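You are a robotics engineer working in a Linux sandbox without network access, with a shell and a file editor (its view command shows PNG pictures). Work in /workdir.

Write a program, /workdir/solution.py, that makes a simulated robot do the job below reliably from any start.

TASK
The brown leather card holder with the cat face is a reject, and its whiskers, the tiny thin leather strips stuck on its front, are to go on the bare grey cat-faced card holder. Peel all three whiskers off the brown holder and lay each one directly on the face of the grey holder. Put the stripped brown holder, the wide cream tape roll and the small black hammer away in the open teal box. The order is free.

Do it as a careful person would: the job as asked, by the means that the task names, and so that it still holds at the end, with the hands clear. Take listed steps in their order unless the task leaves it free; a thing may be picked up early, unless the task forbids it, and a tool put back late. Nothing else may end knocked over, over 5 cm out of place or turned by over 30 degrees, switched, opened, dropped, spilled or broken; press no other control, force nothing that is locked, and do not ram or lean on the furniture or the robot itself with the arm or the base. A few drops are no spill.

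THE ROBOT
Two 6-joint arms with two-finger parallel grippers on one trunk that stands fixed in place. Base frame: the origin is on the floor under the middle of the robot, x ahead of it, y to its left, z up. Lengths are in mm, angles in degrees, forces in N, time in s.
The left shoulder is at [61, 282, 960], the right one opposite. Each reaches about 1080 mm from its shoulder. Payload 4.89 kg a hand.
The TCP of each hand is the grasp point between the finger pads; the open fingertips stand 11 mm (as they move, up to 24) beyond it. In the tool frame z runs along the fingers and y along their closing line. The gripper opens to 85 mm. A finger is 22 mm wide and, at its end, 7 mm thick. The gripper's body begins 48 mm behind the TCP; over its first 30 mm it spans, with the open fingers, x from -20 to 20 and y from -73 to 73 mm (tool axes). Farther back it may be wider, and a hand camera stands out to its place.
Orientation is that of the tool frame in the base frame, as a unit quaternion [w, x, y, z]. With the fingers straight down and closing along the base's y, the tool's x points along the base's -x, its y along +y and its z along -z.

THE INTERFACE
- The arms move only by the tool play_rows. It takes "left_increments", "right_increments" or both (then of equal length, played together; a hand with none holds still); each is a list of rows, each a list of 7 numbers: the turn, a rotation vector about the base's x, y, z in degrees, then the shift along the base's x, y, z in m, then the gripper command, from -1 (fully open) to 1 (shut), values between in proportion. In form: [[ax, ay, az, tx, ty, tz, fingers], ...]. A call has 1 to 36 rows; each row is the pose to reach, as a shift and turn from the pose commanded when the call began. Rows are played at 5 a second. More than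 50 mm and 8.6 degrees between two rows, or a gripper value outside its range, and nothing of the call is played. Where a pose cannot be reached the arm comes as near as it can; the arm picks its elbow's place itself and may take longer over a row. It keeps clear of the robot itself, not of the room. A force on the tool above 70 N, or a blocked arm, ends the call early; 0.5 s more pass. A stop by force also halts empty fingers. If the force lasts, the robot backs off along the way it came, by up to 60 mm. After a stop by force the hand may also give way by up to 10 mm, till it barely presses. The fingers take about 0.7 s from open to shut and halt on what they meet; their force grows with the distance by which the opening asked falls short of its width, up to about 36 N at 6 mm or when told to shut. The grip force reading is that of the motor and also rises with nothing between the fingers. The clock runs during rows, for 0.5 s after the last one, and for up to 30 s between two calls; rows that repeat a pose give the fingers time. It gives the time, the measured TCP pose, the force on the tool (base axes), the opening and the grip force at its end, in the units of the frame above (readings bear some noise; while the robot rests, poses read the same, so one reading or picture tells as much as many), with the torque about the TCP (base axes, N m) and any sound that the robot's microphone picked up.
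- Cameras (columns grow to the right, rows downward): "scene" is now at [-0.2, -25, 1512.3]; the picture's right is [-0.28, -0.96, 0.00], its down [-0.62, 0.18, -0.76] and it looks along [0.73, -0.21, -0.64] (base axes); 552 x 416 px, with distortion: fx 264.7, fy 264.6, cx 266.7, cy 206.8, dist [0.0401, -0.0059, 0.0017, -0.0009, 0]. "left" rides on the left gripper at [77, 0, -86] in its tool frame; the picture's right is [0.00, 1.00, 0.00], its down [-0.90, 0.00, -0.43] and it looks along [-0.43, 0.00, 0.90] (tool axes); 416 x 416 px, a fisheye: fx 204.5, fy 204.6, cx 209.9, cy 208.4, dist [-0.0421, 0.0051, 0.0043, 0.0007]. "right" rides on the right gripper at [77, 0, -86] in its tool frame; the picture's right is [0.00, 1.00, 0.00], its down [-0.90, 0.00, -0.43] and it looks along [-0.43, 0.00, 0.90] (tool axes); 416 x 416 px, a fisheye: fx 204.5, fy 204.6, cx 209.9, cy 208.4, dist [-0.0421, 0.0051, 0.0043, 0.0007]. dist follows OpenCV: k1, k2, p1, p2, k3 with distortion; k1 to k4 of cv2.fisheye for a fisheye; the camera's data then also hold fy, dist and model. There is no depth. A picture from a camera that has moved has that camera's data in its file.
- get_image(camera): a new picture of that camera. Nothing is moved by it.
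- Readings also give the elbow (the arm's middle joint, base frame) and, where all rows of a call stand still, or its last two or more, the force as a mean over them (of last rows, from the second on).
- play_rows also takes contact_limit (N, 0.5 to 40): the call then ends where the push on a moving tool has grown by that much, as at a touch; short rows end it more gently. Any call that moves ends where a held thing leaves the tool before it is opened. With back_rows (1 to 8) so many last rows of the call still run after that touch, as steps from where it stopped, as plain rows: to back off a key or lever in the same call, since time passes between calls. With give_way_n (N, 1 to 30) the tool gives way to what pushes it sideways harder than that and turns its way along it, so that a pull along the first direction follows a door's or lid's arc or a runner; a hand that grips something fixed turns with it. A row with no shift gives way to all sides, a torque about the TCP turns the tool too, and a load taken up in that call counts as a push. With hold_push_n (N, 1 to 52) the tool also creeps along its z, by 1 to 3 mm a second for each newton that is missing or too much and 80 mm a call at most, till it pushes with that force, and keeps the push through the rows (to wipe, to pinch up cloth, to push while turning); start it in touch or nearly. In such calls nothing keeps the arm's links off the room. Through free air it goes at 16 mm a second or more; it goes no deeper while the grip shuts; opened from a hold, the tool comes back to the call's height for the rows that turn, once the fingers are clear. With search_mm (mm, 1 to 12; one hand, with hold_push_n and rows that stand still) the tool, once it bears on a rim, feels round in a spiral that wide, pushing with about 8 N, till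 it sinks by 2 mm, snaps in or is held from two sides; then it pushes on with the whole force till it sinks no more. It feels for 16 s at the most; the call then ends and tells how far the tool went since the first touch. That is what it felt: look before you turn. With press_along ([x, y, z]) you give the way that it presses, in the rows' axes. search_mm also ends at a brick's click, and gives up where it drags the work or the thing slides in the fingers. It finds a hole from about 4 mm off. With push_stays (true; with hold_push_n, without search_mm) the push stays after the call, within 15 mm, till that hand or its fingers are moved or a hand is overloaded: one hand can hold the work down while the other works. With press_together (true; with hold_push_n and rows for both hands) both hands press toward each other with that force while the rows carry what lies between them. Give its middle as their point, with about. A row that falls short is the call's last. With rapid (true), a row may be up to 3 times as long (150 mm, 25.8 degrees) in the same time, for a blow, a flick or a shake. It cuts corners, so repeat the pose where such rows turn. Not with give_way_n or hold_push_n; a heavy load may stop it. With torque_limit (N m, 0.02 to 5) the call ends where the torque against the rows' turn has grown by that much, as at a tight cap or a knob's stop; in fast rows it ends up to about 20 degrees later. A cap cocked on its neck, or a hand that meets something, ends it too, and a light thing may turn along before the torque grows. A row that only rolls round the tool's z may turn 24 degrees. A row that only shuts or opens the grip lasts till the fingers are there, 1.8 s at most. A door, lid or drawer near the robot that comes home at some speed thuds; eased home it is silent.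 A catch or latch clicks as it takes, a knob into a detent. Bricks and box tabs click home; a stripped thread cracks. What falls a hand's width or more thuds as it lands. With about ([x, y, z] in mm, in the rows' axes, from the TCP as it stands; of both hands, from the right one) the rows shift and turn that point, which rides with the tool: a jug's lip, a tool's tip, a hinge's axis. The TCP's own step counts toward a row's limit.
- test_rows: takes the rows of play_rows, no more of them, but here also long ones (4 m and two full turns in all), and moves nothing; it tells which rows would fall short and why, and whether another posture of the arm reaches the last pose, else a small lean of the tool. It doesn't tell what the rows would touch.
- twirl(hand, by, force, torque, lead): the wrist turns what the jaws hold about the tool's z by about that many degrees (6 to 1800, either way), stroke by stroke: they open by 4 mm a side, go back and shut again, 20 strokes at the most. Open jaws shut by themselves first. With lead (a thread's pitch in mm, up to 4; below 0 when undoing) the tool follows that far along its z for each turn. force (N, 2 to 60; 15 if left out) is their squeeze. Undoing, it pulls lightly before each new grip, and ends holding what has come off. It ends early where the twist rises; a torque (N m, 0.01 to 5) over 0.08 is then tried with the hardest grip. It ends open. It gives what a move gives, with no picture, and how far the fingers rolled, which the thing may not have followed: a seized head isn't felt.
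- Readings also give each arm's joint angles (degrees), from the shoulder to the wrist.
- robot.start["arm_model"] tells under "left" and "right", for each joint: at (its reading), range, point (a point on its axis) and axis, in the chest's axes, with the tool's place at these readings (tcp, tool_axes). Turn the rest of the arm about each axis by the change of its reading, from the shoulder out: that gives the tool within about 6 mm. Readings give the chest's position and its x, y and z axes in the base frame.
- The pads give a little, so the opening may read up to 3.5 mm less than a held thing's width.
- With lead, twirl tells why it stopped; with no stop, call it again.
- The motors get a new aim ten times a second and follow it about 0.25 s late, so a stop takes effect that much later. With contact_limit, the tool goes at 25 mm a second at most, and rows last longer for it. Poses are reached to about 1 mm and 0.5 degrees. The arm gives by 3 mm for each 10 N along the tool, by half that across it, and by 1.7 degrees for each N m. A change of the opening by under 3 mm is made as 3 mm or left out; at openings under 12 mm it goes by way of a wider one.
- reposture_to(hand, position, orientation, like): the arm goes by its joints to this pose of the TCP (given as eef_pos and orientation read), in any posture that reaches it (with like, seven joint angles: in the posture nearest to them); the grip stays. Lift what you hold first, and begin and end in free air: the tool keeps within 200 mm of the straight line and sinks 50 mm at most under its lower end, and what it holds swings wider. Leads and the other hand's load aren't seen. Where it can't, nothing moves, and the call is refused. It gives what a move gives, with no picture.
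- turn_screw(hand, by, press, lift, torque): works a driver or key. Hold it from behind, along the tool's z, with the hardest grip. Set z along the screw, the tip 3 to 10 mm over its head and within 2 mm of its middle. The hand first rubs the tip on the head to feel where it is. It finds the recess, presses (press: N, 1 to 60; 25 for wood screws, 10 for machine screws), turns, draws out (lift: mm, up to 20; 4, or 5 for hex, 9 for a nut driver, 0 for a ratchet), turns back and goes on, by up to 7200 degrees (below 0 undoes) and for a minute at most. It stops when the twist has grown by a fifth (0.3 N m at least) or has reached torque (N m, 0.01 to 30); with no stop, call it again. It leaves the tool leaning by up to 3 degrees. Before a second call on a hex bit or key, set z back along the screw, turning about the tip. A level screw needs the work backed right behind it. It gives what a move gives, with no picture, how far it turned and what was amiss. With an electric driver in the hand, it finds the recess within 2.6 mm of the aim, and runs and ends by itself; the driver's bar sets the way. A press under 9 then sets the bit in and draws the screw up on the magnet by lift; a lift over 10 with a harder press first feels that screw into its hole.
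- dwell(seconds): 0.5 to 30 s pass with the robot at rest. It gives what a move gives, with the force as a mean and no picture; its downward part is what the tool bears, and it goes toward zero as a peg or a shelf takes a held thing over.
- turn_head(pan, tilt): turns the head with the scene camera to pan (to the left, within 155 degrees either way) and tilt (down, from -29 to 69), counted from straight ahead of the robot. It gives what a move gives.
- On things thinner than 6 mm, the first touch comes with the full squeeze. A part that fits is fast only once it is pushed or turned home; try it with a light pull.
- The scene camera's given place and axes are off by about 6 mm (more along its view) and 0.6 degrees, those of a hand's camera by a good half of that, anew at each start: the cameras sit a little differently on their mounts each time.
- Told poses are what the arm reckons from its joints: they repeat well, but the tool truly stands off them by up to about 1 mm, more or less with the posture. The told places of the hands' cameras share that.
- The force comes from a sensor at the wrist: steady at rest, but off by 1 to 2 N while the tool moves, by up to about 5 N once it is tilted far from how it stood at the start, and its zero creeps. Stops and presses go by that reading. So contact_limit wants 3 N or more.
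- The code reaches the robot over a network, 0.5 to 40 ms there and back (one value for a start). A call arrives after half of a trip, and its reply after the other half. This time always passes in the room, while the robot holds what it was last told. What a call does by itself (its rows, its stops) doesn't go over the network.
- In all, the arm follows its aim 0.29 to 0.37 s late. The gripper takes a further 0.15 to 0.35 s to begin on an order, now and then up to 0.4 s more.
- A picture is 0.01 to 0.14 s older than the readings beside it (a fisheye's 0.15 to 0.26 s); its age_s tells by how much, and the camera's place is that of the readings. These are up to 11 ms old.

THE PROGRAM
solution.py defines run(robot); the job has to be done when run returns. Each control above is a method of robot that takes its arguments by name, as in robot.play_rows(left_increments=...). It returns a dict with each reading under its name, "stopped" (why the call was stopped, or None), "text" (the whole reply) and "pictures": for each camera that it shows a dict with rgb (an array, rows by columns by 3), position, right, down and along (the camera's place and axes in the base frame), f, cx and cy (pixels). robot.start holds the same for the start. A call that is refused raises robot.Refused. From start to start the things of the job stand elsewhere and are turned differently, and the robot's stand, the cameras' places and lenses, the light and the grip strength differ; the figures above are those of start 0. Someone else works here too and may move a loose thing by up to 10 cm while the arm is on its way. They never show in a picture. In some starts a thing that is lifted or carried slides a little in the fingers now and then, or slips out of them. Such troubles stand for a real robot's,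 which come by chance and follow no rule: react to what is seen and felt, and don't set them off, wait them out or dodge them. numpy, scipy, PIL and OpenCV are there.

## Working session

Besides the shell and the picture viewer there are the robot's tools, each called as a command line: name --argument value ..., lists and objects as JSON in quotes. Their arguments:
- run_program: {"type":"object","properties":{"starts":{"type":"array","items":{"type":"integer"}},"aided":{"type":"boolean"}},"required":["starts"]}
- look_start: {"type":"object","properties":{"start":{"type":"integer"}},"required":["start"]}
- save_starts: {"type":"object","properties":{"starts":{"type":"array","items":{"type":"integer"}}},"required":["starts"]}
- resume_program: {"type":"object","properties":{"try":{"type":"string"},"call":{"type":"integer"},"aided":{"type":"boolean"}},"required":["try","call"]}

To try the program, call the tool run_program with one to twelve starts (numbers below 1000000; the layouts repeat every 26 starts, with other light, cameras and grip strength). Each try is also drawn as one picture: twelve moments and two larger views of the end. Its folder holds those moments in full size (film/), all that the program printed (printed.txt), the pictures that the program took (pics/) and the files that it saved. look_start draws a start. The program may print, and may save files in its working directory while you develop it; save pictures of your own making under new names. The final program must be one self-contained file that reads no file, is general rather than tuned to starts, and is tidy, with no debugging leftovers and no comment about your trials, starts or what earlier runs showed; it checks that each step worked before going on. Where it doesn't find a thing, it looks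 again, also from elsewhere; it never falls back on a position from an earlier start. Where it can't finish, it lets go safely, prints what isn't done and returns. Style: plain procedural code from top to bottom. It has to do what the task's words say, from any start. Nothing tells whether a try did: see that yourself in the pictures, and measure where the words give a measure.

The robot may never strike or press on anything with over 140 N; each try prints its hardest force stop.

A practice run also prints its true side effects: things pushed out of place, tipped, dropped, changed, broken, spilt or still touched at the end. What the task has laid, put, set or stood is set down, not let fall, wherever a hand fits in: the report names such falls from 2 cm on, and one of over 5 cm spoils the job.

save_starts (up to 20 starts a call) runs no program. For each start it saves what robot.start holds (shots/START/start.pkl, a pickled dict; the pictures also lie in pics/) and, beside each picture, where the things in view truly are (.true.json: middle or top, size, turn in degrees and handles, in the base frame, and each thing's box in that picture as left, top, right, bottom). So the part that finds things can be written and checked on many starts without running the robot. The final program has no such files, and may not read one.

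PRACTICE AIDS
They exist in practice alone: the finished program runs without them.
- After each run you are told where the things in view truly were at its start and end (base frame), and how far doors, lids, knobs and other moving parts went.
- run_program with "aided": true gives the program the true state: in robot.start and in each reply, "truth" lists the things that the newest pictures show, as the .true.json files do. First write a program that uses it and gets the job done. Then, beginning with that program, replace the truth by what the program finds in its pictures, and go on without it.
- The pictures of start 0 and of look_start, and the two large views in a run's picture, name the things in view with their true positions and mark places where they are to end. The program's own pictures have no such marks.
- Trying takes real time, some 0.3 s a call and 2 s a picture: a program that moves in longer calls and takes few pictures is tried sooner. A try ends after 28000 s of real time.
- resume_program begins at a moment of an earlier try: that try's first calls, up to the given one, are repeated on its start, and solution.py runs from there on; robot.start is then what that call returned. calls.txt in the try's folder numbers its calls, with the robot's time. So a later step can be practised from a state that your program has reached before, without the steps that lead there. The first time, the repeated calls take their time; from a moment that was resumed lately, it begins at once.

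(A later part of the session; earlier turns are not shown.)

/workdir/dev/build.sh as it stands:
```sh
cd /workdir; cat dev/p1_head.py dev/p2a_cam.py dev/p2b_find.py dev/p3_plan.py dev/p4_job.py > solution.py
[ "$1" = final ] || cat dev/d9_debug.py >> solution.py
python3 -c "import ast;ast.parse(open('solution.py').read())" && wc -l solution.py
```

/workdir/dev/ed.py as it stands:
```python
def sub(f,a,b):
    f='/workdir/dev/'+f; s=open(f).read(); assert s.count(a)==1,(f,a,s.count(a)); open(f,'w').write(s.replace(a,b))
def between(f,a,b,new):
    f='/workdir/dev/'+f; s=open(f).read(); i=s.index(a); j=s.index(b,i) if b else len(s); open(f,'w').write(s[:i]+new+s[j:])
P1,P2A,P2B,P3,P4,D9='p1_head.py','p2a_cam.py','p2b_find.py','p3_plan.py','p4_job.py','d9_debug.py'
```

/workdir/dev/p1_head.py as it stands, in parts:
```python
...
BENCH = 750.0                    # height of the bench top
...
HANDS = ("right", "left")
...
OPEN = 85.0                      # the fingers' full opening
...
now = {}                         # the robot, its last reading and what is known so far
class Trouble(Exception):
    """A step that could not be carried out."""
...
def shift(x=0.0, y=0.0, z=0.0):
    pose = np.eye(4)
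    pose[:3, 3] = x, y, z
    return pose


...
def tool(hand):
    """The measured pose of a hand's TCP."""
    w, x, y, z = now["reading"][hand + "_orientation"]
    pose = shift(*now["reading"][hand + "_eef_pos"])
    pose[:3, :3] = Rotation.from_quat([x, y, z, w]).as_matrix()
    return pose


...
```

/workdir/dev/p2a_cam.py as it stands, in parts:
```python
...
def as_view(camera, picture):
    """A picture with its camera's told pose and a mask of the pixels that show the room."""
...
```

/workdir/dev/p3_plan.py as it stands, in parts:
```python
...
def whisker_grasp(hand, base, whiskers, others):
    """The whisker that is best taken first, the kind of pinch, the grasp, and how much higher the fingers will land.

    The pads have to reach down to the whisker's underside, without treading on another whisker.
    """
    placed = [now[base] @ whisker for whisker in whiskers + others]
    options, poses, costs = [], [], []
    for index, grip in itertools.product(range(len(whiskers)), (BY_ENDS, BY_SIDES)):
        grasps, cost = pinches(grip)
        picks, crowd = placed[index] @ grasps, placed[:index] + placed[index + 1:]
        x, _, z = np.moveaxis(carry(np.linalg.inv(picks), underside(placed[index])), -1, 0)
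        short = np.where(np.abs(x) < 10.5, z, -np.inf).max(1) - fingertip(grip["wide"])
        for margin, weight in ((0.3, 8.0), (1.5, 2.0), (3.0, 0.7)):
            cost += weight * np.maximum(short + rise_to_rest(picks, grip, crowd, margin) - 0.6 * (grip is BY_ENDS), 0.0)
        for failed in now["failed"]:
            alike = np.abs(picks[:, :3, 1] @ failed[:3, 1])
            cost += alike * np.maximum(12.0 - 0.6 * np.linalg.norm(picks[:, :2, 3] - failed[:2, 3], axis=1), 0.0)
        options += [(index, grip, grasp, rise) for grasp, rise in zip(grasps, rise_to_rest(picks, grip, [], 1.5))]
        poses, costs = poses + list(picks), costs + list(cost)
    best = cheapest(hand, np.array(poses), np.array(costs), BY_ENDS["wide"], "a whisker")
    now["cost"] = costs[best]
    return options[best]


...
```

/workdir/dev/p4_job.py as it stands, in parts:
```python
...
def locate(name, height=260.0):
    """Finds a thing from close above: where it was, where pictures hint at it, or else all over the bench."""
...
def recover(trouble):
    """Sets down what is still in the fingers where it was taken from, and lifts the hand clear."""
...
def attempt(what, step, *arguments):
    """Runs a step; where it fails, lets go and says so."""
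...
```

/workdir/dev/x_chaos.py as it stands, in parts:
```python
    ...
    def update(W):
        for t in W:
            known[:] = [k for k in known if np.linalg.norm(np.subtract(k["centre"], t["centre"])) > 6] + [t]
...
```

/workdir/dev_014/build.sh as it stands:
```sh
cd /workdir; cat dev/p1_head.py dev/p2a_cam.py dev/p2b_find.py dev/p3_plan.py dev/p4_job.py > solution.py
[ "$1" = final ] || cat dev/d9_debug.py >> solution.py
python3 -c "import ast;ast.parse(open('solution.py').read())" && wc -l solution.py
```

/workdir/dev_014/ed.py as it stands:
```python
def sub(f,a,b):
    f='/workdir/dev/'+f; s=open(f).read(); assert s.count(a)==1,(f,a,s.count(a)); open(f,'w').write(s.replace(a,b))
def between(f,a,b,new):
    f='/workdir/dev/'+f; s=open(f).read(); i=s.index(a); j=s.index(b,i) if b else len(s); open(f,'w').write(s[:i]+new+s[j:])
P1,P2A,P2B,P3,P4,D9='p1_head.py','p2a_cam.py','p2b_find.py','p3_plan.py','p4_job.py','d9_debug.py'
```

```bash
cd /workdir; cat dev/p4_job.py
```

```text
# ---------------------------------------------------------------- getting about

def move(hand, *goals, **options):
    stopped = go(hand, *goals, **options)
    if stopped:
        raise Trouble(stopped)


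def shifted_along_arm(hand, poses, distances):
    """Copies of the poses, moved level away from the shoulder by each of the distances."""
    poses = np.repeat(poses[..., None, :, :], len(distances), -3)
    poses[..., :2, 3] += np.asarray(distances)[:, None] * unit(poses[..., :2, 3] - SHOULDER[hand][:2])
    return poses


def within_reach(hand, pose):
    poses = shifted_along_arm(hand, pose, sorted(range(-300, 300, 5), key=abs))
    stretch = posture(hand, poses)[0]
    return poses[np.argmax((stretch > STRETCH_MIN) & (stretch < STRETCH_MAX))]


def route(hand, goal, width, lowest):
    """The poses that lead up and across to a goal: no lower than told, and high enough to clear the box."""
    start = now["aim"][hand]
    for height in np.arange(lowest, max(lowest, TRAVEL) + 61.0, 20.0):
        up, over = (within_reach(hand, at_height(pose, max(pose[2, 3], height))) for pose in (start, goal))
        if room_outside(way_between(hand, up, over)[::12], max(width, now["width"][hand])).min() > 8.0:
            break
    return [up] * bool(up[2, 3] > start[2, 3] + 1.0), [over] * bool(over[2, 3] > goal[2, 3] + 1.0)


def travel(hand, goal, width=None, lowest=TRAVEL, settle=2, step=40.0):
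    """Goes up, across and down to the goal; the fingers open no wider before they are up."""
    width = now["width"][hand] if width is None else width
    up, over = route(hand, goal, width, lowest)
    if up and width > now["width"][hand]:
        move(hand, up.pop(), step=step)
    move(hand, *up, *over, goal, width=width, settle=settle, step=step)


def bring(hand, goal, lowest):
    """Eases the load off its ground and takes it to the goal by the direct way."""
    start = now["aim"][hand]
    up, over = route(hand, goal, now["width"][hand], lowest)
    move(hand, raised(start, 3.0), raised(start, 10.0), *up, *over, goal, step=45.0, settle=2)
    check_hold()


def park(hand):
    travel(hand, shift(530.0, SIDE[hand] * 500.0, BENCH + 400.0) @ pointing_down(0.0), OPEN, settle=0)


def use(hand):
    """Clears the way for a hand and, the first time, finds how its camera sits from views of the bench."""
    if now["hand"] != hand:
        park(HANDS[hand == HANDS[0]])
        now["hand"] = hand
    if hand not in now["surveys"]:
        near, far = now["survey line"]
        views = []
        for part, height, twist, pitch in ((0.1, 280, -80, 0), (1.0, 280, 80, 0), (0.5, 230, 0, 10),
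                                           (0.3, 260, 130, 0), (0.7, 260, -130, 0)):
            views.append(look_at(near + part * (far - near), height, twist, pitch))
            if len(views) >= 3 and calibrate(views):
                break
        now["surveys"][hand] = views


# ---------------------------------------------------------------- looking

def look():
    hand = now["hand"]
    now["views"].append(as_view(hand, now["robot"].get_image(camera=hand)["pictures"][hand]))
    return now["views"][-1]


def viewpoint(target, height, yaw, pitch):
    """The tool pose that puts the camera at this height, with the target in clear view beside the fingers."""
    pose = pointing_down(yaw, pitch)
    eye = on_bench(*target[:2], yaw) @ shift(-height * np.tan(np.radians(pitch + 10.0)), 0.0, height)
    pose[:3, 3] = eye[:3, 3] - pose[:3, :3] @ CAMERA_IN_TOOL
    return pose


def look_at(target, height, twist=None, pitch=0):
    """Takes a picture of a point on the bench from above, as nearly as the arm allows."""
    hand = now["hand"]
    twist = posture(hand, now["aim"][hand])[1] if twist is None else twist
    pulls = np.array([0, -20, 20, -50, 50, -90, 90, -140, 140, -200, -300, -450])
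    choices = list(itertools.product((0, 40, 110), range(0, 360, 15), (-15, 0, 10, 20, 30)))
    poses = shifted_along_arm(hand, np.array([viewpoint(target, height + more, *rest) for more, *rest in choices]), pulls)
    costs = (np.array([0.5 * more + abs(lean - pitch) for more, _, lean in choices])[:, None] + 0.6 * np.abs(pulls)
             + 0.2 * np.abs(posture(hand, poses)[1] - twist) + np.where(reachable(hand, poses, 12.0), 0.0, np.inf))
    for pose in poses.reshape(-1, 4, 4)[np.argsort(costs.ravel())]:
        if room_outside(pose, OPEN) > 15.0:
            travel(hand, pose, OPEN)
            return look()


def sightings(name, views):
    """Where these views seem to show a thing, the best match first."""
    found = []
    for view in views:
        eye = camera_pose(view)
        ahead = np.clip((BENCH - eye[2, 3]) / min(eye[2, 2], -0.5) * (0.5 if view["fisheye"] else 1.0), 0.0, None)
        centre = np.r_[(eye[:3, 3] + ahead * eye[:3, 2])[:2], BENCH]
        found.append(spot(view, name, centre, min(1.4 * (eye[2, 3] - BENCH), 600.0)))
    return [pose for pose, match in sorted(found, key=lambda fit: -fit[1]) if match > 0.68 * SURE[name]]


def follow(name, leads, height):
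    """Looks from close above at places where a thing may be; gives the view that shows it for sure, or None."""
    tried = []
    while leads and len(tried) < 5:
        lead = leads.pop(0)
        looks = sum(apart(lead, other) < 40.0 for other in tried)
        if looks < 2:
            tried.append(lead)
            twist = (posture(now["hand"], now["aim"][now["hand"]])[1] + 270.0) % 360.0 - 180.0 if looks else None
            view = look_at(lead[:3, 3], height, twist)
            pose, match = spot(view, name, lead[:3, 3], 130.0)
            if match > SURE[name] and apart(pose, lead) < 50.0:
                now[name] = pose
                return view
            leads = sightings(name, [view]) + leads
    return None


def locate(name, height=260.0):
    """Finds a thing from close above: where it was, where pictures hint at it, or else all over the bench."""
    hand, known = now["hand"], [now[other][:3, 3] for other in (name, "box", "brown holder") if other in now]
    view = follow(name, [now[name]] if name in now else sightings(name, now["views"][:3] + now["views"][3:][-4:]), height)
    lookouts = [np.array([x, y, BENCH]) for x in (420, 660, 900) for y in range(-720, 721, 240)
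                if 300.0 < np.hypot(x, y - SHOULDER[hand][1]) < 1050.0]
    lookouts = sorted(lookouts, key=lambda point: np.linalg.norm(point - (known or [tool(hand)[:3, 3]])[0]))[:9]
    while view is None and lookouts:
        view = follow(name, sightings(name, [look_at(lookouts.pop(0), 380.0)]), height)
    if view is None:
        raise Trouble(f"the {name} is nowhere to be seen")
    return view


def still_there(name, view, slack):
    """Updates a thing's pose from a view that may show it only in part; tells whether it has stayed put."""
    before = now[name]
    pose, match = fit_outline(view, name, before)
    if match < SURE[name] or apart(pose, before) > 5.0:
        other, better = spot(view, name, before[:3, 3], 125.0)
        if better > match + 0.05:
            pose, match = other, better
    if match < 0.78 * SURE[name]:
        raise Trouble(f"the {name} is not where it was")
    now[name] = pose
    return np.abs(carry(pose, STRIP * 4) - carry(before, STRIP * 4)).max() < slack or (
        SHAPES[name][1] == 1 and apart(pose, before) < slack)


def stayed_put(name, slack):
    """A glance from where the hand is; tells whether the part of a thing that shows is where it was."""
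    pose, match = fit_outline(look(), name, now[name], 0.3)
    return match > 0.6 and np.abs(carry(pose, STRIP * 4) - carry(now[name], STRIP * 4)).max() < slack


def look_past(name, hover, width, **options):
    """Goes near a pose that hovers over a thing, but to where the fingers don't hide the thing, and looks."""
    hand = now["hand"]
    middle = now[name][:3, 3] + SHAPES[name][0] * UP
    poses = np.array([shift(x, y) @ hover for x in range(-150, 151, 10) for y in range(-150, 151, 10)])
    x, y, z = (carry(np.linalg.inv(poses), middle[None])[:, 0] - CAMERA_IN_TOOL).T
    hidden = np.maximum(np.degrees(np.arctan2(-x, z)) - 19.0, 0.0) + np.maximum(np.degrees(np.arctan2(np.abs(y), z)) - 15.0, 0.0)
    costs = hidden + 0.05 * np.linalg.norm(poses[:, :2, 3] - hover[:2, 3], axis=1)
    travel(hand, poses[cheapest(hand, poses, costs, BY_ENDS["wide"], "the " + name)], width, **options)
    return look()


# ---------------------------------------------------------------- the whiskers

def whiskers_on_brown(first_side):
    """Looks at the brown holder's face from close by and from three sides."""
    hand, name = now["hand"], "brown holder"
    locate(name)
    poses = []
    for side in range(first_side, first_side + 360, 120):
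        options = [viewpoint(now[name][:3, 3], height, yaw_of(now[name]) + side + more, 28)
                   for height in (90, 110) for more in (0, 20, -20, 40, -40)]
        poses += [pose for pose in options if reachable(hand, pose, 6.0) and room_outside(pose, OPEN) > 15.0][:1]
    backwards = posture(hand, now["aim"][hand])[1] > 0.0
    seen = []
    for pose in sorted(poses, key=lambda pose: posture(hand, pose)[1], reverse=bool(backwards)):
        travel(hand, pose, OPEN, lowest=LOW + 25.0)
        view = look()
        if not still_there(name, view, 20.0):
            raise Trouble("the brown holder was moved")
        seen.append((view, now[name]))
    if len(seen) < 2:
        raise Trouble("the brown holder can't be seen from close by")
    calibrate(now["surveys"][hand] + [view for view, _ in seen])
    return stuck_whiskers(seen)


def whiskers_on_grey():
    """The whiskers that lie well on the grey holder's face and those that lie askew, in its frame."""
    view = locate("grey holder", 150.0)
    laid, askew = [], []
    for whisker in loose_whiskers(view, now["grey holder"], grid(shift(0.0, 0.0, FACE), 66, 54, STRIP_CELL)):
        clear = gaps_to(whisker, points_of(laid) + list(NOSE), WHISKER_LENGTH / 2 - 2.0, 0.5) > 0.0
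        (laid if clear and inside_face(whisker) > -1.0 else askew).append(whisker)
    return laid, askew


def dropped_whiskers():
    """Searches the bench outwards from the holders; gives the first whisker that two views agree on."""
    brown, grey = now["brown holder"][:3, 3], now["grey holder"][:3, 3]
    middle = on_bench(*((brown + grey) / 2)[:2], np.degrees(np.arctan2(*(grey - brown)[1::-1])))
    spots = [(0, 0), (-85, 0), (85, 0), (0, 85), (0, -85)] + list(circle(210.0)[::6])
    for target in carry(middle, np.insert(np.array(spots, float), 2, 0.0, axis=1)):
        for whisker in loose_whiskers(look_at(target, 160.0), now["bench"], grid(shift(*target[:2]), 110, 110, STRIP_CELL)):
            placed = now["bench"] @ whisker
            misses = sum(apart(placed, failed) < 20.0 for failed in now["failed"])
            if misses < 4 and inside_face(np.linalg.inv(now["grey holder"]) @ placed) < -1.0:
                view = look_at(placed[:3, 3], 140.0)
                roll, match = spot(view, "tape roll", placed[:3, 3], 60.0)
                if match > 0.7 * SURE["tape roll"] and abs(apart(roll, placed) - TAPE_INNER) < 14.0:
                    continue
                for again in loose_whiskers(view, now["bench"], grid(shift(*whisker[:3, 3]), 45, 45, STRIP_CELL)):
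                    if gaps_to(whisker, [again[:3, 3]], 6.0, 3.0) < 0.0:
                        return [again]
    now["searches"] += 1
    raise Trouble("a whisker is nowhere to be seen")


def take_whisker(base, whiskers, others):
    """Pinches one of the whiskers with the fingertips on its ground; gives the way it is held."""
    hand = now["hand"]
    index, grip, grasp, rise = whisker_grasp(hand, base, whiskers, others)
    hover = raised(now[base] @ whiskers[index] @ grasp, HOVER)
    if base != "bench" and not still_there(base, look_past(base, hover, grip["wide"], lowest=LOW), 20.0):
        raise Trouble(f"the {base} was moved")
    pick = raised(now[base] @ whiskers.pop(index) @ grasp, rise)
    travel(hand, raised(pick, 7.0), grip["wide"], lowest=LOW, step=25.0, settle=1)
    now["failed"].append(pick)
    if not touch(hand, raised(pick, -9.0)) or tool(hand)[2, 3] > pick[2, 3] + 2.5:
        raise Trouble("the fingers found no level ground beside the whisker")
    if grip is BY_ENDS:
        move(hand, raised(now["aim"][hand], fingertip(WHISKER_LENGTH) - fingertip(grip["wide"])))
        set_fingers(hand, WHISKER_LENGTH - 5.0)
    else:
        for width in (8.0, 0.0):
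            press(hand, 3.5)
            set_fingers(hand, width)
    take_up("whisker", pick, grip["held"], carry(np.linalg.inv(grasp), STRIP))
    return grip, grasp


def lay_whisker(grip, grasp, laid):
    """Peels the pinched whisker off and lays it down on the grey holder's face."""
    hand, name = now["hand"], "grey holder"
    for _ in range(3):
        drop = now[name] @ whisker_place(hand, grip, grasp, laid) @ grasp
        bring(hand, raised(drop, 7.0), LOW)
        if stayed_put(name, 6.0):
            break
        if still_there(name, look_past(name, raised(drop, HOVER), None, lowest=LOW), 4.0):
            bring(hand, raised(drop, 7.0), LOW)
            break
    else:
        raise Trouble("the grey holder keeps moving")
    if not touch(hand, raised(drop, -4.0)):
        raise Trouble("the grey holder's face was not felt")
    move(hand, raised(now["aim"][hand], 0.8))
    release(hand, grip["wide"] - 1.0)
    move(hand, raised(now["aim"][hand], 12.0), step=4.0)


def move_whiskers():
    """Goes on until three whiskers are seen lying on the grey holder's face."""
    stuck, due = [], None
    for round_ in range(14):
        laid, askew = whiskers_on_grey()
        if len(laid) >= 3 and not stuck:
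            now["stripped"] = True
            return
        if now["searches"] >= 2:
            break
        try:
            if len(laid) != due and "brown holder" not in now["stowed"]:
                due = None
                stuck = whiskers_on_brown(-90 + 60 * round_)[:3 - len(laid)]
                now["stripped"] = not stuck
            due = len(laid) + 1
            if stuck:
                hold = take_whisker("brown holder", stuck, [])
            elif askew:
                hold = take_whisker("grey holder", askew, laid)
            else:
                hold = take_whisker("bench", dropped_whiskers(), [])
            lay_whisker(*hold, laid)
        except Trouble as trouble:
            recover(trouble)
    raise Trouble("not all three whiskers lie on the grey holder")


# ---------------------------------------------------------------- holding and letting go

def take_up(name, pick, widths, body):
    """Notes what the fingers have closed on; a pick that gave no hold stays on the list of failed ones."""
    now["load"] = dict(name=name, origin=pick, widths=widths, body=body)
    check_hold()
    now["failed"].pop()


def holding():
    return now["load"]["widths"][0] < opening(now["hand"]) < now["load"]["widths"][1]


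def check_hold():
    if not holding():
        raise Trouble(f"the {now['load']['name']} is not between the fingers")


def release(hand, width):
    set_fingers(hand, width)
    now["load"] = None


def recover(trouble):
    """Sets down what is still in the fingers where it was taken from, and lifts the hand clear."""
    print("Trying again:", trouble)
    hand, load = now["hand"], now["load"]
    if load:
        set_fingers(hand, now["width"][hand])
        try:
            if holding() and np.linalg.norm(tool(hand)[:3, 3] - load["origin"][:3, 3]) > 10.0:
                travel(hand, raised(load["origin"], 20.0), lowest=max(tool(hand)[2, 3], LOW), settle=0)
                touch(hand, raised(load["origin"], -2.0), step=3.0)
        except Trouble as more:
            print("While setting it down:", more)
        release(hand, min(opening(hand) + 11.0, OPEN))
    go(hand, within_reach(hand, at_height(now["aim"][hand], max(now["aim"][hand][2, 3], TRAVEL))), step=25.0)


# ---------------------------------------------------------------- into the box

def take(name):
    """Grips a thing in a way that lets it go into the box; gives that way."""
    hand = best_grasp(name, WAYS[name](), HANDS)[0]
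    if hand != now["hand"]:
        use(hand)
        locate("box", 290.0)
        locate(name)
    ways = WAYS[name]()
    hand, grasp, key = best_grasp(name, ways, [hand])
    travel(hand, raised(now[name] @ grasp, 60.0), ways["wide"])
    if not still_there(name, look(), 10.0):
        raise Trouble(f"the {name} was moved")
    pick = now[name] @ grasp
    move(hand, raised(pick, 14.0 if name == "brown holder" else 24.0), step=20.0)
    now["failed"].append(pick)
    if touch(hand, raised(pick, -ways["feel"]), step=2.0):
        if now["aim"][hand][2, 3] > pick[2, 3] + 5.0:
            raise Trouble(f"the fingers came down on something beside the {name}")
        reach_gain = fingertip(np.mean(ways["held"])) - fingertip(ways["wide"])
        move(hand, raised(now["aim"][hand], max(reach_gain - 0.8, 0.5)))
    set_fingers(hand, 0.0)
    take_up(name, pick, ways["held"], carry(np.linalg.inv(grasp), ways["body"]))
    return ways, grasp, key


def lower_into_box(name, ways, grasp, key):
    hand, lowest = now["hand"], now["load"]["origin"][2, 3] + OVER_RIM
    for _ in range(3):
        cost, drop = best_drop(hand, ways, grasp, key, now["aim"][hand], 0.0)
        if not np.isfinite(cost):
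            raise Trouble(f"the {name} won't go into the box as it is held")
        above = raised(drop, OVER_RIM)
        bring(hand, above, lowest)
        if stayed_put("box", 3.0):
            break
        if still_there("box", look_past("box", above, None, lowest=above[2, 3]), 4.0):
            bring(hand, above, lowest)
            break
    else:
        raise Trouble("the box keeps moving")
    depths = np.arange(0.0, 11.0)
    lower = np.linalg.inv(now["box"]) @ np.array([raised(drop, -depth) for depth in depths])
    depth = np.max(depths * (room_inside(lower, hand_outline(ways["free"])) > 3.0))
    stopped = go(hand, raised(drop, -depth), step=4.0, contact_limit=3.0)
    if holding() and ways["leeway"] < tool(hand)[2, 3] - drop[2, 3] < HEAP:
        # What stands propped up in the box may settle under a light push.
        stopped = go(hand, raised(drop, -depth), step=4.0, contact_limit=6.0)
    if tool(hand)[2, 3] - drop[2, 3] > HEAP:
        go(hand, above, step=15.0)
        raise Trouble(f"the {name} did not get down into the box: {stopped}")
    for _ in range(3):
        release(hand, ways["free"])
        if opening(hand) > ways["free"] - 2.5:
            break
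        # The box's walls bar the fingers, and the box would come up with them.
        set_fingers(hand, 0.0)
        move(hand, raised(now["aim"][hand], 6.0), step=3.0)
    move(hand, above, step=15.0)


def shows_in_box(view, name):
    """The roll shows as a pale ring, the holder as a brown patch and the hammer as a long, unbroken dark line."""
    if name == "tape roll":
        fits = [spot(view, "tape roll in the box", now["box"][:3, 3] + height * UP, 24.0) for height in (6.0, 14.0, 26.0)]
        return max(match for _, match in fits) > 0.4
    level, seen = top_down(view, grid(raised(now["box"], BOX_RIM), 58, 58, 1.0), "level")
    if name == "brown holder":
        return np.sum(seen & (redness(level) > 0.25)) > 250
    pale, runs = np.percentile(level[seen, 0], 90), []
    for yaw in range(0, 180, 4):
        points = grid(turn("z", yaw) @ shift(z=BOX_RIM), 84, 40, 2.0)
        level, seen = top_down(view, carry(now["box"], points), "level")
        red = np.where(seen & (np.abs(points[..., :2]).max(-1) < 59.0), level[..., 0], pale)
        runs.append(cv2.dilate(cv2.blur(red, (3, 2)), np.ones((1, 55), np.uint8)).min())
    return min(runs) < pale - 0.95


def put_away(name):
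    """Goes on until the thing is seen inside the box."""
    locate(name)
    for _ in range(7):
        if np.abs(carry(np.linalg.inv(now["box"]), now[name][None, :3, 3])[0, :2]).max() < BOX_INNER:
            break
        try:
            lower_into_box(name, *take(name))
        except Trouble as trouble:
            below = on_bench(*tool(now["hand"])[:2, 3], 0.0)
            recover(trouble)
            if follow(name, [now[name], below], 260.0) is not None:
                continue
        if shows_in_box(locate("box", 290.0), name):
            break
        locate(name)
    else:
        raise Trouble(f"the {name} is not in the box")
    now["stowed"].append(name)


# ---------------------------------------------------------------- the job

def get_bearings():
    """Finds the box and the holders, and takes up the hand that reaches both holders."""
    now["hand"] = HANDS[0]
    park(HANDS[1])
    locate("brown holder")
    near = now["brown holder"][:3, 3]
    towards = [pose[:3, 3] - near for pose in sightings("box", now["views"][:3]) if apart(pose, now["brown holder"]) > 100.0]
    now["survey line"] = near, near + 240.0 * unit((towards + [near])[0] * (1.0, 1.0, 0.0))
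    use(HANDS[0])
    locate("box", 290.0)
    locate("grey holder", 150.0)
    picks = np.array([raised(now[name], 30.0) @ pointing_down(0.0) for name in ("brown holder", "grey holder")])
    stretches = {hand: posture(hand, picks)[0] for hand in HANDS}
    spares = {hand: min(STRETCH_MAX - stretch.max(), stretch.min() - STRETCH_MIN) for hand, stretch in stretches.items()}
    use(max(HANDS, key=lambda hand: min(spares[hand], 40.0)))


def attempt(what, step, *arguments):
    """Runs a step; where it fails, lets go and says so."""
    try:
        step(*arguments)
        return True
    except (Trouble, now["robot"].Refused) as trouble:
        print(f"Not done: {what} ({trouble})")
        if now["load"]:
            recover(trouble)
        return False


def run(robot):
    now.clear()
    now.update(robot=robot, reading=robot.start, bench=shift(z=BENCH), mount={}, surveys={}, failed=[], stowed=[])
    now.update(aim={hand: tool(hand) for hand in HANDS}, width=dict.fromkeys(HANDS, OPEN))
    now.update(load=None, searches=0, stripped=False)
    now["views"] = [as_view(camera, picture) for camera, picture in robot.start["pictures"].items()]
    if attempt("the whole job", get_bearings):
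        whisker_hand = now["hand"]
        laid = attempt("moving the whiskers", move_whiskers)
        if now["stripped"]:
            attempt("putting the brown holder away", put_away, "brown holder")
        else:
            print("Not done: putting the brown holder away (it may still carry a whisker)")
        attempt("putting the tape roll away", put_away, "tape roll")
        attempt("putting the hammer away", put_away, "hammer")
        if laid:
            attempt("changing hands", use, whisker_hand)
            attempt("keeping the whiskers on the grey holder", move_whiskers)
    attempt("drawing the hand back", park, now["hand"])
```

```bash
cd /workdir; cat dev/d9_debug.py dev/show.py dev/lib.py dev/mont.py; ls runs | tail -20; nproc; df -h . | tail -1
```

```text
import pickle, time, traceback
_log = open("log.txt", "w")
def _say(*a):
    print("%6.1f" % now["reading"]["time_s"], *a, file=_log, flush=True)
def _who():
    return "/".join(f.name for f in traceback.extract_stack()[:-2] if f.name in globals() and f.name[0] != "_" and f.name not in ("run", "attempt", "go", "move"))[-60:]
def _p(p): return "(%.1f %.1f %.1f y%.0f)" % (*p[:3, 3], yaw_of(p))
_play, _look, _spot, _fit, _strips, _still, _run, _recover, _cal = play, look, spot, fit_outline, strips, still_there, run, recover, calibrate
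def play(hand, poses, **o):
    s = _play(hand, poses, **o); r = now["reading"]
    _say("play", hand, _who(), len(poses), o or "", r[hand + "_eef_pos"], "goal", np.round(poses[-1][:3, 3], 1).tolist(), "tilt %.0f" % tilt_of(poses[-1]), "F", r[hand + "_wrist_force"], "T", r[hand + "_wrist_torque"], "w", r[hand + "_width"], (s or "")[:60], [l for l in r["text"].splitlines() if "sound" in l or "hear" in l] or "")
    return s
def look():
    hand = now["hand"]; r = now["robot"].get_image(camera=hand); now["n"] = now.get("n", 0) + 1
    now["views"].append(as_view(hand, r["pictures"][hand]))
    tag = "%02d_%s" % (now["n"], _who().replace("/", "-")[-40:])
    pickle.dump({"pic": r["pictures"][hand], "truth": r.get("truth"), "hand": hand, "tool": tool(hand), "width": opening(hand), "now": {k: v for k, v in now.items() if k in SHAPES or k in ("mount", "load")}}, open(tag + ".pkl", "wb"))
    _say("LOOK", tag, [(t["name"][:9], t.get("centre"), t.get("yaw"), t.get("tilt")) for t in r.get("truth") or [] if any(w in t["name"] for w in ("holder", "whisker", "tape roll", "hammer", "gift")) and "centre" in t])
    return now["views"][-1]
def spot(view, name, centre, radius):
    p, m = _spot(view, name, centre, radius); _say("  spot", name, _p(p), "%.2f" % m); return p, m
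def strips(e, p, l):
    f = _strips(e, p, l); _say("  strips", [_p(x) for x in f]); return f
def still_there(name, view, slack):
    b = now[name]; m = _fit(view, name, b)[1]; s = _still(name, view, slack); _say("  still", name, _p(b), _p(now[name]), "%.2f" % m, s); return s
_stay = stayed_put
def stayed_put(name, slack):
    s = _stay(name, slack); p, m = _fit(now["views"][-1], name, now[name], 0.3); _say("  glance", name, "%.2f %.2f d%.1f" % (m, _fit(now["views"][-1], name, now[name], 1.0)[1], np.abs(carry(p, STRIP * 4) - carry(now[name], STRIP * 4)).max()), s); return s
def recover(t):
    _say("TROUBLE", t); _recover(t)
def calibrate(views):
    ok = _cal(views); m = now["mount"][views[0]["camera"]]; _say("  calibrate", ok, np.round(m[:3, 3], 1), np.round(Rotation.from_matrix(m[:3, :3]).as_rotvec(degrees=True), 2)); return ok
def run(robot):
    try: _run(robot)
    except Exception: print(traceback.format_exc()[-900:]); _say(traceback.format_exc())
    print("end %.0f s" % now["reading"]["time_s"])
import sys,re
f=sys.argv[1]; a=float(sys.argv[2]) if len(sys.argv)>2 else 0; b=float(sys.argv[3]) if len(sys.argv)>3 else 1e9
keep=sys.argv[4] if len(sys.argv)>4 else ''
for l in open(f'/workdir/runs/{f}/log.txt'):
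    try: t=float(l[:6])
    except: print(l.rstrip()); continue
    if not a<=t<=b: continue
    l=l.rstrip()
    if 'LOOK' in l:
        h,tr=l.split(' [',1)
        tr=eval('['+tr); l=h.replace('-look_at','').replace('move_whiskers-','')+' '+' '.join('%s(%d %d %d y%d%s)'%(n[:2]+n[6:7],*c,y or 0,' t%d'%tl if tl else '') for n,c,y,tl in tr if re.search(keep,n) and keep)
    elif ' play ' in l:
        if 'travel' in l and 'stopped' not in l and 'T' not in keep: continue
        l=re.sub(r'play (r|l)\w+ \S*?(\w+/\w+) ',r'\1 \2 ',l).replace("{'contact_limit': 3.0}",'CL').replace(', ',' ').replace('stopped in row','STOP').replace('(right hand): ','').replace('(left hand): ','')
    print(l[:230])
import glob,pickle,time,json,os,sys
for f in sorted(glob.glob('/workdir/dev/p[1234]*.py')): exec(open(f).read())
now['mount']={}; now['stripped']=False
NAMES={'brown':'brown cat holder','grey':'cat card holder','tape':'double-sided tape roll','hammer':'small hammer','box':'gift box'}
def load(f):
    d=pickle.load(open(f,'rb')); h=d['hand']
    if h in HANDS:
        q=Rotation.from_matrix(d['tool'][:3,:3]).as_quat()
        now['reading']={h+'_eef_pos':d['tool'][:3,3],h+'_orientation':[q[3],*q[:3]],h+'_width':d['width']}
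    v=as_view(h,d['pic']); v['truth']=d['truth']; v['file']=f; v['tool']=d['tool']; return v
def truth(v,k):
    for t in v['truth'] or []:
        if t['name']==NAMES[k]: return on_bench(*t.get('centre',t.get('top'))[:2],t['yaw'])
def bgr(im,gain=1): return np.ascontiguousarray(np.clip(im*gain,0,255).astype(np.uint8)[...,::-1])
def tile(ims,cols,out='v.png',sc=1):
    ims=[cv2.resize(i if i.ndim==3 else cv2.cvtColor(i,cv2.COLOR_GRAY2BGR),None,fx=sc,fy=sc,interpolation=cv2.INTER_CUBIC) for i in ims]
    H=max(i.shape[0] for i in ims);W=max(i.shape[1] for i in ims)
    ims=[cv2.copyMakeBorder(i,0,H-i.shape[0],0,W-i.shape[1],0) for i in ims]
    while len(ims)%cols: ims.append(ims[0]*0)
    cv2.imwrite(out,cv2.vconcat([cv2.hconcat(ims[i:i+cols]) for i in range(0,len(ims),cols)]))
np.set_printoptions(precision=2,suppress=True,linewidth=160)
def start_views(s):
    d=pickle.load(open(f'/workdir/shots/{s}/start.pkl','rb')); now['reading']=d
    T={}
    for c in ['scene','left','right']:
        for t in json.load(open(f'/workdir/shots/{s}/pics/000_{c}.true.json'))['things']:
            for k,n in NAMES.items():
                if t['name']==n: T[k]=on_bench(*t.get('centre',t.get('top'))[:2],t['yaw'])
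    return [as_view(c,d['pictures'][c]) for c in ('scene','left','right')],T
FULL={'brown':'brown holder','grey':'grey holder','tape':'tape roll','hammer':'hammer','box':'box'}
def err(p,T,name):
    sym=SHAPES[name][1]
    return apart(p,T), 0 if sym==1 else (yaw_of(p)-yaw_of(T)+sym/2)%sym-sym/2
import sys,pickle,cv2,numpy as np
def mont(files,out='v.png',sc=2,cols=2,crop=None):
    ims=[]
    for f in files:
        im=pickle.load(open(f,'rb'))['pic']['rgb'][:,:,::-1] if f.endswith('pkl') else cv2.imread(f)
        if crop: im=im[crop[1]:crop[3],crop[0]:crop[2]]
        im=cv2.resize(np.ascontiguousarray(im),None,fx=sc,fy=sc,interpolation=cv2.INTER_CUBIC)
        cv2.putText(im,f.split('/')[-1],(5,20),0,0.6,(0,0,255),2)
        ims.append(im)
    H=max(i.shape[0] for i in ims);W=max(i.shape[1] for i in ims)
    ims=[cv2.copyMakeBorder(i,0,H-i.shape[0],0,W-i.shape[1],0) for i in ims]
    while len(ims)%cols: ims.append(ims[0]*0)
    cv2.imwrite(out,cv2.vconcat([cv2.hconcat(ims[i:i+cols]) for i in range(0,len(ims),cols)]))
if __name__=='__main__':
    a=sys.argv
    mont(a[4:],a[1],float(a[2]),int(a[3]))
016_start6
017_start0
017_start11
017_start12
017_start15
017_start16
017_start4
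018_start0
018_start11
018_start12
018_start16
019_start0
019_start11
019_start12
019_start16
019_start17
019_start19
020_start11
020_start17
020_start4
2
/dev/vda        252G  4.2G   78G   6% /
```

```bash
cd /workdir; cat > /tmp/e.py <<'EOF'
exec(open('dev/ed.py').read())
between(P4,'def attempt(what',None,'''def attempt(what, step, *arguments):
    """Runs a step; where it fails, lets go and notes it as undone."""
    now["undone"].pop(what, None)
    try:
        step(*arguments)
    except (Trouble, now["robot"].Refused) as trouble:
        now["undone"][what] = trouble
        if now["load"]:
            recover(trouble)
    return what not in now["undone"]


def run(robot):
    now.clear()
    now.update(robot=robot, reading=robot.start, bench=shift(z=BENCH), mount={}, surveys={}, failed=[], stowed=[])
    now.update(aim={hand: tool(hand) for hand in HANDS}, width=dict.fromkeys(HANDS, OPEN))
    now.update(load=None, searches=0, stripped=False, undone={})
    now["views"] = [as_view(camera, picture) for camera, picture in robot.start["pictures"].items()]
    if attempt("the whole job", get_bearings):
        whisker_hand = now["hand"]
        laid = attempt("moving the whiskers", move_whiskers)
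        # The flat things go in first. What would not go in gets another turn once the next thing is out of its way.
        for name in ("brown holder", "tape roll", "brown holder", "hammer", "brown holder", "tape roll"):
            if name not in now["stowed"]:
                attempt(f"putting the {name} away", put_away, name)
        if laid and attempt("checking the whiskers again", use, whisker_hand):
            attempt("keeping the whiskers on the grey holder", move_whiskers)
    attempt("drawing the hand back", park, now["hand"])
    for what, trouble in now["undone"].items():
        print(f"Not done: {what} ({trouble})")
''')
sub(P4,'''    """Goes on until the thing is seen inside the box."""
    locate(name)
''','''    """Goes on until the thing is seen inside the box."""
    if name == "brown holder" and not now["stripped"]:
        raise Trouble("it may still carry a whisker")
    locate(name)
''')
sub(P3,'''    now["cost"] = costs[best]
''','')
EOF
python3 /tmp/e.py; sh dev/build.sh
```

```text
1370 solution.py
```

run_program --starts '[21,22,23,24,25,42]'

```text
start 21: the program ran to its end; ended at 264 s after 122 calls; force stops 0; side effects: none; picture: runs/021_start21/film.png
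truly, at the start (base frame, mm): cat card holder middle [614.0, -49.0, 753.0], turned -59.0 degrees; brown cat holder middle [503.0, 79.0, 753.0], turned -45.0 degrees; double-sided tape roll middle [667.0, 108.0, 762.0], turned -45.0 degrees; small hammer middle [702.0, -224.0, 758.0], turned 122.0 degrees; folded leather liner sheet middle [578.0, 343.0, 759.0], its own corners [[340.0, 368.0, 758.0], [342.0, 365.0, 757.0], [558.0, 581.0, 757.0], [555.0, 583.0, 759.0]], 52% lying open; folded faux leather middle [591.0, 338.0, 758.0], its own corners [[459.0, 258.0, 761.0], [341.0, 364.0, 754.0], [558.0, 581.0, 755.0], [555.0, 583.0, 761.0]], 59% lying open; faux leather sheet middle [589.0, 342.0, 753.0], its own corners [[356.0, 373.0, 753.0], [616.0, 101.0, 753.0], [822.0, 316.0, 753.0], [561.0, 578.0, 753.0]], 100% lying open; faux leather sheet middle [589.0, 341.0, 751.0], its own corners [[357.0, 374.0, 751.0], [616.0, 97.0, 751.0], [824.0, 314.0, 751.0], [561.0, 578.0, 751.0]], 100% lying open; leather offcut middle [392.0, 203.0, 752.0], turned -45.0 degrees; leather offcut middle [376.0, 201.0, 752.0], turned -45.0 degrees; leather offcut middle [351.0, 244.0, 751.0], turned -45.0 degrees; leather offcut middle [381.0, 185.0, 752.0], turned -45.0 degrees; leather offcut middle [357.0, 188.0, 750.0], turned -45.0 degrees; leather offcut middle [339.0, 209.0, 751.0], turned -45.0 degrees; leather offcut middle [318.0, 236.0, 751.0], turned -45.0 degrees; tape liner scrap middle [319.0, 225.0, 752.0], turned -45.0 degrees
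truly, at the end (base frame, mm): cat card holder middle [614.0, -49.0, 753.0], turned -59.0 degrees; brown cat holder middle [765.0, -6.0, 757.0], turned -45.0 degrees; double-sided tape roll middle [742.0, -6.0, 768.0], turned -74.0 degrees; small hammer middle [755.0, -9.0, 802.0], turned -180.0 degrees; folded leather liner sheet middle [578.0, 343.0, 758.0], its own corners [[340.0, 368.0, 758.0], [342.0, 365.0, 757.0], [558.0, 581.0, 757.0], [555.0, 583.0, 759.0]], 52% lying open; folded faux leather middle [591.0, 338.0, 758.0], its own corners [[459.0, 258.0, 761.0], [341.0, 364.0, 754.0], [558.0, 581.0, 755.0], [555.0, 583.0, 761.0]], 59% lying open; faux leather sheet middle [589.0, 342.0, 753.0], its own corners [[356.0, 373.0, 753.0], [616.0, 101.0, 753.0], [822.0, 316.0, 753.0], [561.0, 578.0, 753.0]], 100% lying open; faux leather sheet middle [589.0, 341.0, 751.0], its own corners [[357.0, 374.0, 751.0], [616.0, 97.0, 751.0], [824.0, 314.0, 751.0], [561.0, 578.0, 751.0]], 100% lying open
truly, parts that move: table drawer slides from 0 (shut) to 280 (open) mm: 0 at the start, 0 to 0 on the way, 0 at the end
end 264 s

start 22: the program ran to its end; ended at 290 s after 138 calls; force stops 0; side effects: none; picture: runs/021_start22/film.png
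truly, at the start (base frame, mm): cat card holder middle [756.0, 22.0, 753.0], turned -59.0 degrees; brown cat holder middle [644.0, 150.0, 753.0], turned -45.0 degrees; double-sided tape roll middle [809.0, 179.0, 762.0], turned -45.0 degrees; small hammer middle [927.0, -145.0, 758.0], turned -124.0 degrees; leather offcut middle [492.0, 315.0, 751.0], turned -45.0 degrees; leather offcut middle [537.0, 284.0, 751.0], turned -45.0 degrees; leather offcut middle [534.0, 274.0, 752.0], turned -45.0 degrees; leather offcut middle [518.0, 272.0, 752.0], turned -45.0 degrees; leather offcut middle [459.0, 307.0, 751.0], turned -45.0 degrees; tape liner scrap middle [461.0, 296.0, 752.0], turned -45.0 degrees; leather offcut middle [481.0, 280.0, 751.0], turned -45.0 degrees; leather offcut middle [522.0, 256.0, 752.0], turned -45.0 degrees; thread wisp middle [459.0, 287.0, 750.0], turned -45.0 degrees; leather offcut middle [498.0, 259.0, 750.0], turned -45.0 degrees; leather sliver middle [453.0, 282.0, 751.0], turned -45.0 degrees; folded leather liner sheet middle [719.0, 414.0, 759.0], its own corners [[481.0, 439.0, 758.0], [483.0, 436.0, 757.0], [699.0, 652.0, 757.0], [696.0, 654.0, 759.0]], 52% lying open
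truly, at the end (base frame, mm): crooked brown whisker middle [758.0, -8.0, 756.0], turned -29.0 degrees; cat card holder middle [756.0, 22.0, 753.0], turned -59.0 degrees; brown whisker middle [743.0, 45.0, 756.0], turned -59.0 degrees; brown whisker middle [725.0, 35.0, 756.0], turned 122.0 degrees; brown cat holder middle [913.0, 55.0, 757.0], turned -135.0 degrees; gift box top [907.0, 60.0, 754.0], turned -45.0 degrees; double-sided tape roll middle [893.0, 59.0, 770.0], turned -73.0 degrees; small hammer middle [918.0, 60.0, 816.0], turned -1.0 degrees; leather offcut middle [492.0, 315.0, 751.0], turned -45.0 degrees; folded leather liner sheet middle [719.0, 414.0, 758.0], its own corners [[481.0, 439.0, 758.0], [483.0, 436.0, 757.0], [699.0, 652.0, 757.0], [696.0, 654.0, 759.0]], 52% lying open
truly, parts that move: table drawer slides from 0 (shut) to 280 (open) mm: 0 at the start, 0 to 0 on the way, 0 at the end
end 290 s

start 23: the program ran to its end; ended at 288 s after 139 calls; force stops 0; side effects: none; picture: runs/021_start23/film.png
truly, at the start (base frame, mm): cat card holder middle [756.0, -49.0, 753.0], turned -59.0 degrees; brown cat holder middle [645.0, 79.0, 753.0], turned -45.0 degrees; double-sided tape roll middle [809.0, 108.0, 762.0], turned -45.0 degrees; small hammer middle [931.0, -257.0, 758.0], turned -31.0 degrees; leather offcut middle [518.0, 201.0, 752.0], turned -45.0 degrees; leather offcut middle [534.0, 203.0, 752.0], turned -45.0 degrees; leather offcut middle [522.0, 185.0, 752.0], turned -45.0 degrees; leather offcut middle [481.0, 209.0, 751.0], turned -45.0 degrees; leather offcut middle [493.0, 244.0, 751.0], turned -45.0 degrees; leather offcut middle [498.0, 188.0, 750.0], turned -45.0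 degrees; tape liner scrap middle [461.0, 225.0, 752.0], turned -45.0 degrees; thread wisp middle [459.0, 216.0, 750.0], turned -45.0 degrees; folded leather liner sheet middle [720.0, 343.0, 759.0], its own corners [[481.0, 368.0, 758.0], [483.0, 365.0, 757.0], [699.0, 581.0, 757.0], [697.0, 583.0, 759.0]], 52% lying open; folded faux leather middle [732.0, 338.0, 758.0], its own corners [[600.0, 258.0, 761.0], [482.0, 364.0, 754.0], [699.0, 581.0, 755.0], [697.0, 583.0, 761.0]], 59% lying open; faux leather sheet middle [730.0, 342.0, 753.0], its own corners [[498.0, 373.0, 753.0], [757.0, 101.0, 753.0], [964.0, 316.0, 753.0], [702.0, 578.0, 753.0]], 100% lying open; faux leather sheet middle [731.0, 341.0, 751.0], its own corners [[498.0, 374.0, 751.0], [757.0, 97.0, 751.0], [966.0, 314.0, 751.0], [702.0, 578.0, 751.0]], 100% lying open
truly, at the end (base frame, mm): crooked brown whisker middle [758.0, -79.0, 756.0], turned -30.0 degrees; cat card holder middle [756.0, -49.0, 753.0], turned -59.0 degrees; brown cat holder middle [914.0, -19.0, 757.0], turned -137.0 degrees; gift box top [908.0, -11.0, 754.0], turned -45.0 degrees; double-sided tape roll middle [929.0, -5.0, 769.0], turned -85.0 degrees; small hammer middle [918.0, -12.0, 801.0], turned 0.0 degrees
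truly, parts that move: table drawer slides from 0 (shut) to 280 (open) mm: 0 at the start, 0 to 0 on the way, 0 at the end
end 288 s

start 24: the program ran to its end; ended at 284 s after 138 calls; force stops 0; side effects: none; picture: runs/021_start24/film.png
truly, at the start (base frame, mm): cat card holder middle [650.0, -84.0, 753.0], turned -59.0 degrees; brown cat holder middle [538.0, 43.0, 753.0], turned -45.0 degrees; double-sided tape roll middle [703.0, 72.0, 762.0], turned -45.0 degrees; small hammer middle [835.0, -281.0, 758.0], turned 179.0 degrees; folded leather liner sheet middle [614.0, 307.0, 759.0], its own corners [[375.0, 333.0, 758.0], [377.0, 330.0, 757.0], [593.0, 545.0, 757.0], [591.0, 548.0, 759.0]], 52% lying open; folded faux leather middle [626.0, 302.0, 758.0], its own corners [[494.0, 222.0, 761.0], [376.0, 328.0, 754.0], [593.0, 545.0, 755.0], [590.0, 548.0, 761.0]], 59% lying open; faux leather sheet middle [624.0, 307.0, 753.0], its own corners [[391.0, 338.0, 753.0], [651.0, 65.0, 753.0], [858.0, 281.0, 753.0], [596.0, 542.0, 753.0]], 100% lying open; faux leather sheet middle [625.0, 305.0, 751.0], its own corners [[392.0, 338.0, 751.0], [651.0, 61.0, 751.0], [859.0, 279.0, 751.0], [596.0, 542.0, 751.0]], 100% lying open; leather offcut middle [428.0, 167.0, 752.0], turned -45.0 degrees; gift box middle [803.0, -46.0, 798.0], turned -45.0 degrees
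truly, at the end (base frame, mm): cat card holder middle [650.0, -84.0, 753.0], turned -59.0 degrees; brown cat holder middle [638.0, -95.0, 760.0], turned -82.0 degrees; double-sided tape roll middle [776.0, -45.0, 763.0], turned -76.0 degrees; small hammer middle [793.0, -45.0, 796.0], turned 180.0 degrees; folded leather liner sheet middle [614.0, 307.0, 758.0], its own corners [[375.0, 333.0, 758.0], [377.0, 330.0, 757.0], [593.0, 545.0, 757.0], [591.0, 548.0, 759.0]], 52% lying open; folded faux leather middle [626.0, 302.0, 758.0], its own corners [[494.0, 222.0, 761.0], [376.0, 328.0, 754.0], [593.0, 545.0, 755.0], [590.0, 548.0, 761.0]], 59% lying open
truly, parts that move: table drawer slides from 0 (shut) to 280 (open) mm: 0 at the start, 0 to 0 on the way, 0 at the end; rivet press ram slides from 0 (shut) to 26 (open) mm: -0 at the start, -0 to -0 on the way, -0 at the end; rivet press lever turns from 0 (shut) to 55 (open) degrees: -0 at the start, -0 to -0 on the way, -0 at the end
Trying again: the grey holder is not where it was
Not done: moving the whiskers (row 1 steps farther than a row can; nothing moved)
Not done: putting the brown holder away (it may still carry a whisker)
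end 284 s

start 25: the program ran to its end; ended at 326 s after 157 calls; force stops 0; side effects: none; picture: runs/021_start25/film.png
truly, at the start (base frame, mm): cat card holder middle [685.0, -49.0, 753.0], turned -59.0 degrees; brown cat holder middle [574.0, 79.0, 753.0], turned -45.0 degrees; double-sided tape roll middle [738.0, 108.0, 762.0], turned -45.0 degrees; small hammer middle [844.0, -237.0, 758.0], turned -138.0 degrees; leather offcut middle [463.0, 203.0, 752.0], turned -45.0 degrees; leather offcut middle [447.0, 201.0, 752.0], turned -45.0 degrees; leather offcut middle [451.0, 185.0, 752.0], turned -45.0 degrees; leather offcut middle [422.0, 244.0, 751.0], turned -45.0 degrees; leather offcut middle [428.0, 188.0, 750.0], turned -45.0 degrees; leather offcut middle [410.0, 209.0, 751.0], turned -45.0 degrees; tape liner scrap middle [390.0, 225.0, 752.0], turned -45.0 degrees; thread wisp middle [389.0, 216.0, 750.0], turned -45.0 degrees; leather offcut middle [388.0, 236.0, 751.0], turned -45.0 degrees; folded leather liner sheet middle [649.0, 343.0, 759.0], its own corners [[411.0, 368.0, 758.0], [413.0, 365.0, 757.0], [628.0, 581.0, 757.0], [626.0, 583.0, 759.0]], 52% lying open; folded faux leather middle [662.0, 338.0, 758.0], its own corners [[529.0, 258.0, 761.0], [411.0, 364.0, 754.0], [628.0, 581.0, 755.0], [626.0, 583.0, 761.0]], 59% lying open; faux leather sheet middle [659.0, 342.0, 753.0], its own corners [[427.0, 373.0, 753.0], [687.0, 101.0, 753.0], [893.0, 316.0, 753.0], [631.0, 578.0, 753.0]], 100% lying open
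truly, at the end (base frame, mm): crooked brown whisker middle [656.0, -35.0, 756.0], turned -44.0 degrees; cat card holder middle [686.0, -50.0, 753.0], turned -59.0 degrees; brown whisker middle [678.0, -29.0, 756.0], turned -60.0 degrees; brown whisker middle [693.0, -77.0, 756.0], turned 166.0 degrees; brown cat holder middle [843.0, -8.0, 757.0], turned -45.0 degrees; gift box top [837.0, -10.0, 754.0], turned -45.0 degrees; double-sided tape roll middle [817.0, -4.0, 768.0], turned -79.0 degrees; small hammer middle [828.0, -8.0, 802.0], turned -179.0 degrees; folded leather liner sheet middle [649.0, 343.0, 758.0], its own corners [[411.0, 368.0, 758.0], [413.0, 365.0, 757.0], [628.0, 581.0, 757.0], [626.0, 583.0, 759.0]], 52% lying open; folded faux leather middle [662.0, 338.0, 758.0], its own corners [[529.0, 258.0, 761.0], [411.0, 364.0, 754.0], [628.0, 581.0, 755.0], [626.0, 583.0, 761.0]], 59% lying open; faux leather sheet middle [659.0, 342.0, 753.0], its own corners [[427.0, 373.0, 753.0], [687.0, 101.0, 753.0], [893.0, 316.0, 753.0], [631.0, 578.0, 753.0]], 100% lying open
truly, parts that move: table drawer slides from 0 (shut) to 280 (open) mm: 0 at the start, 0 to 0 on the way, 0 at the end
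Trying again: stopped in row 6 (right hand): the held thing left the tool; the commanded pose is now the measured one
end 326 s

start 42: the program ran to its end; ended at 289 s after 136 calls; force stops 0; side effects: none; picture: runs/021_start42/film.png
truly, at the start (base frame, mm): cat card holder middle [650.0, 58.0, 753.0], turned -59.0 degrees; brown cat holder middle [538.0, 185.0, 753.0], turned -45.0 degrees; double-sided tape roll middle [702.0, 214.0, 762.0], turned -45.0 degrees; small hammer middle [824.0, -153.0, 758.0], turned -91.0 degrees; folded faux leather middle [626.0, 444.0, 758.0], its own corners [[494.0, 364.0, 761.0], [376.0, 470.0, 754.0], [593.0, 687.0, 755.0], [590.0, 690.0, 761.0]], 59% lying open; folded leather liner sheet middle [613.0, 449.0, 759.0], its own corners [[375.0, 475.0, 758.0], [377.0, 471.0, 757.0], [593.0, 687.0, 757.0], [590.0, 690.0, 759.0]], 52% lying open; faux leather sheet middle [624.0, 448.0, 753.0], its own corners [[391.0, 479.0, 753.0], [651.0, 207.0, 753.0], [857.0, 423.0, 753.0], [596.0, 684.0, 753.0]], 100% lying open; faux leather sheet middle [624.0, 447.0, 751.0], its own corners [[392.0, 480.0, 751.0], [651.0, 203.0, 751.0], [859.0, 421.0, 751.0], [596.0, 684.0, 751.0]], 100% lying open
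truly, at the end (base frame, mm): cat card holder middle [650.0, 58.0, 753.0], turned -59.0 degrees; brown cat holder middle [640.0, 48.0, 760.0], turned -81.0 degrees; double-sided tape roll middle [790.0, 94.0, 763.0], turned -73.0 degrees; small hammer middle [821.0, 95.0, 817.0], turned 0.0 degrees; folded leather liner sheet middle [613.0, 449.0, 758.0], its own corners [[375.0, 475.0, 758.0], [377.0, 471.0, 757.0], [593.0, 687.0, 757.0], [590.0, 690.0, 759.0]], 52% lying open; folded faux leather middle [626.0, 444.0, 758.0], its own corners [[494.0, 364.0, 761.0], [376.0, 470.0, 754.0], [593.0, 687.0, 755.0], [590.0, 690.0, 761.0]], 59% lying open; faux leather sheet middle [624.0, 448.0, 753.0], its own corners [[391.0, 479.0, 753.0], [651.0, 207.0, 753.0], [857.0, 423.0, 753.0], [596.0, 684.0, 753.0]], 100% lying open; faux leather sheet middle [624.0, 447.0, 751.0], its own corners [[392.0, 480.0, 751.0], [651.0, 203.0, 751.0], [859.0, 421.0, 751.0], [596.0, 684.0, 751.0]], 100% lying open
truly, parts that move: table drawer slides from 0 (shut) to 280 (open) mm: 0 at the start, 0 to 0 on the way, 0 at the end; rivet press ram slides from 0 (shut) to 26 (open) mm: -0 at the start, -0 to -0 on the way, -0 at the end; rivet press lever turns from 0 (shut) to 55 (open) degrees: -0 at the start, -0 to -0 on the way, -0 at the end
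Trying again: the grey holder is not where it was
Not done: moving the whiskers (the grey holder is nowhere to be seen)
Not done: putting the brown holder away (it may still carry a whisker)
end 290 s
```

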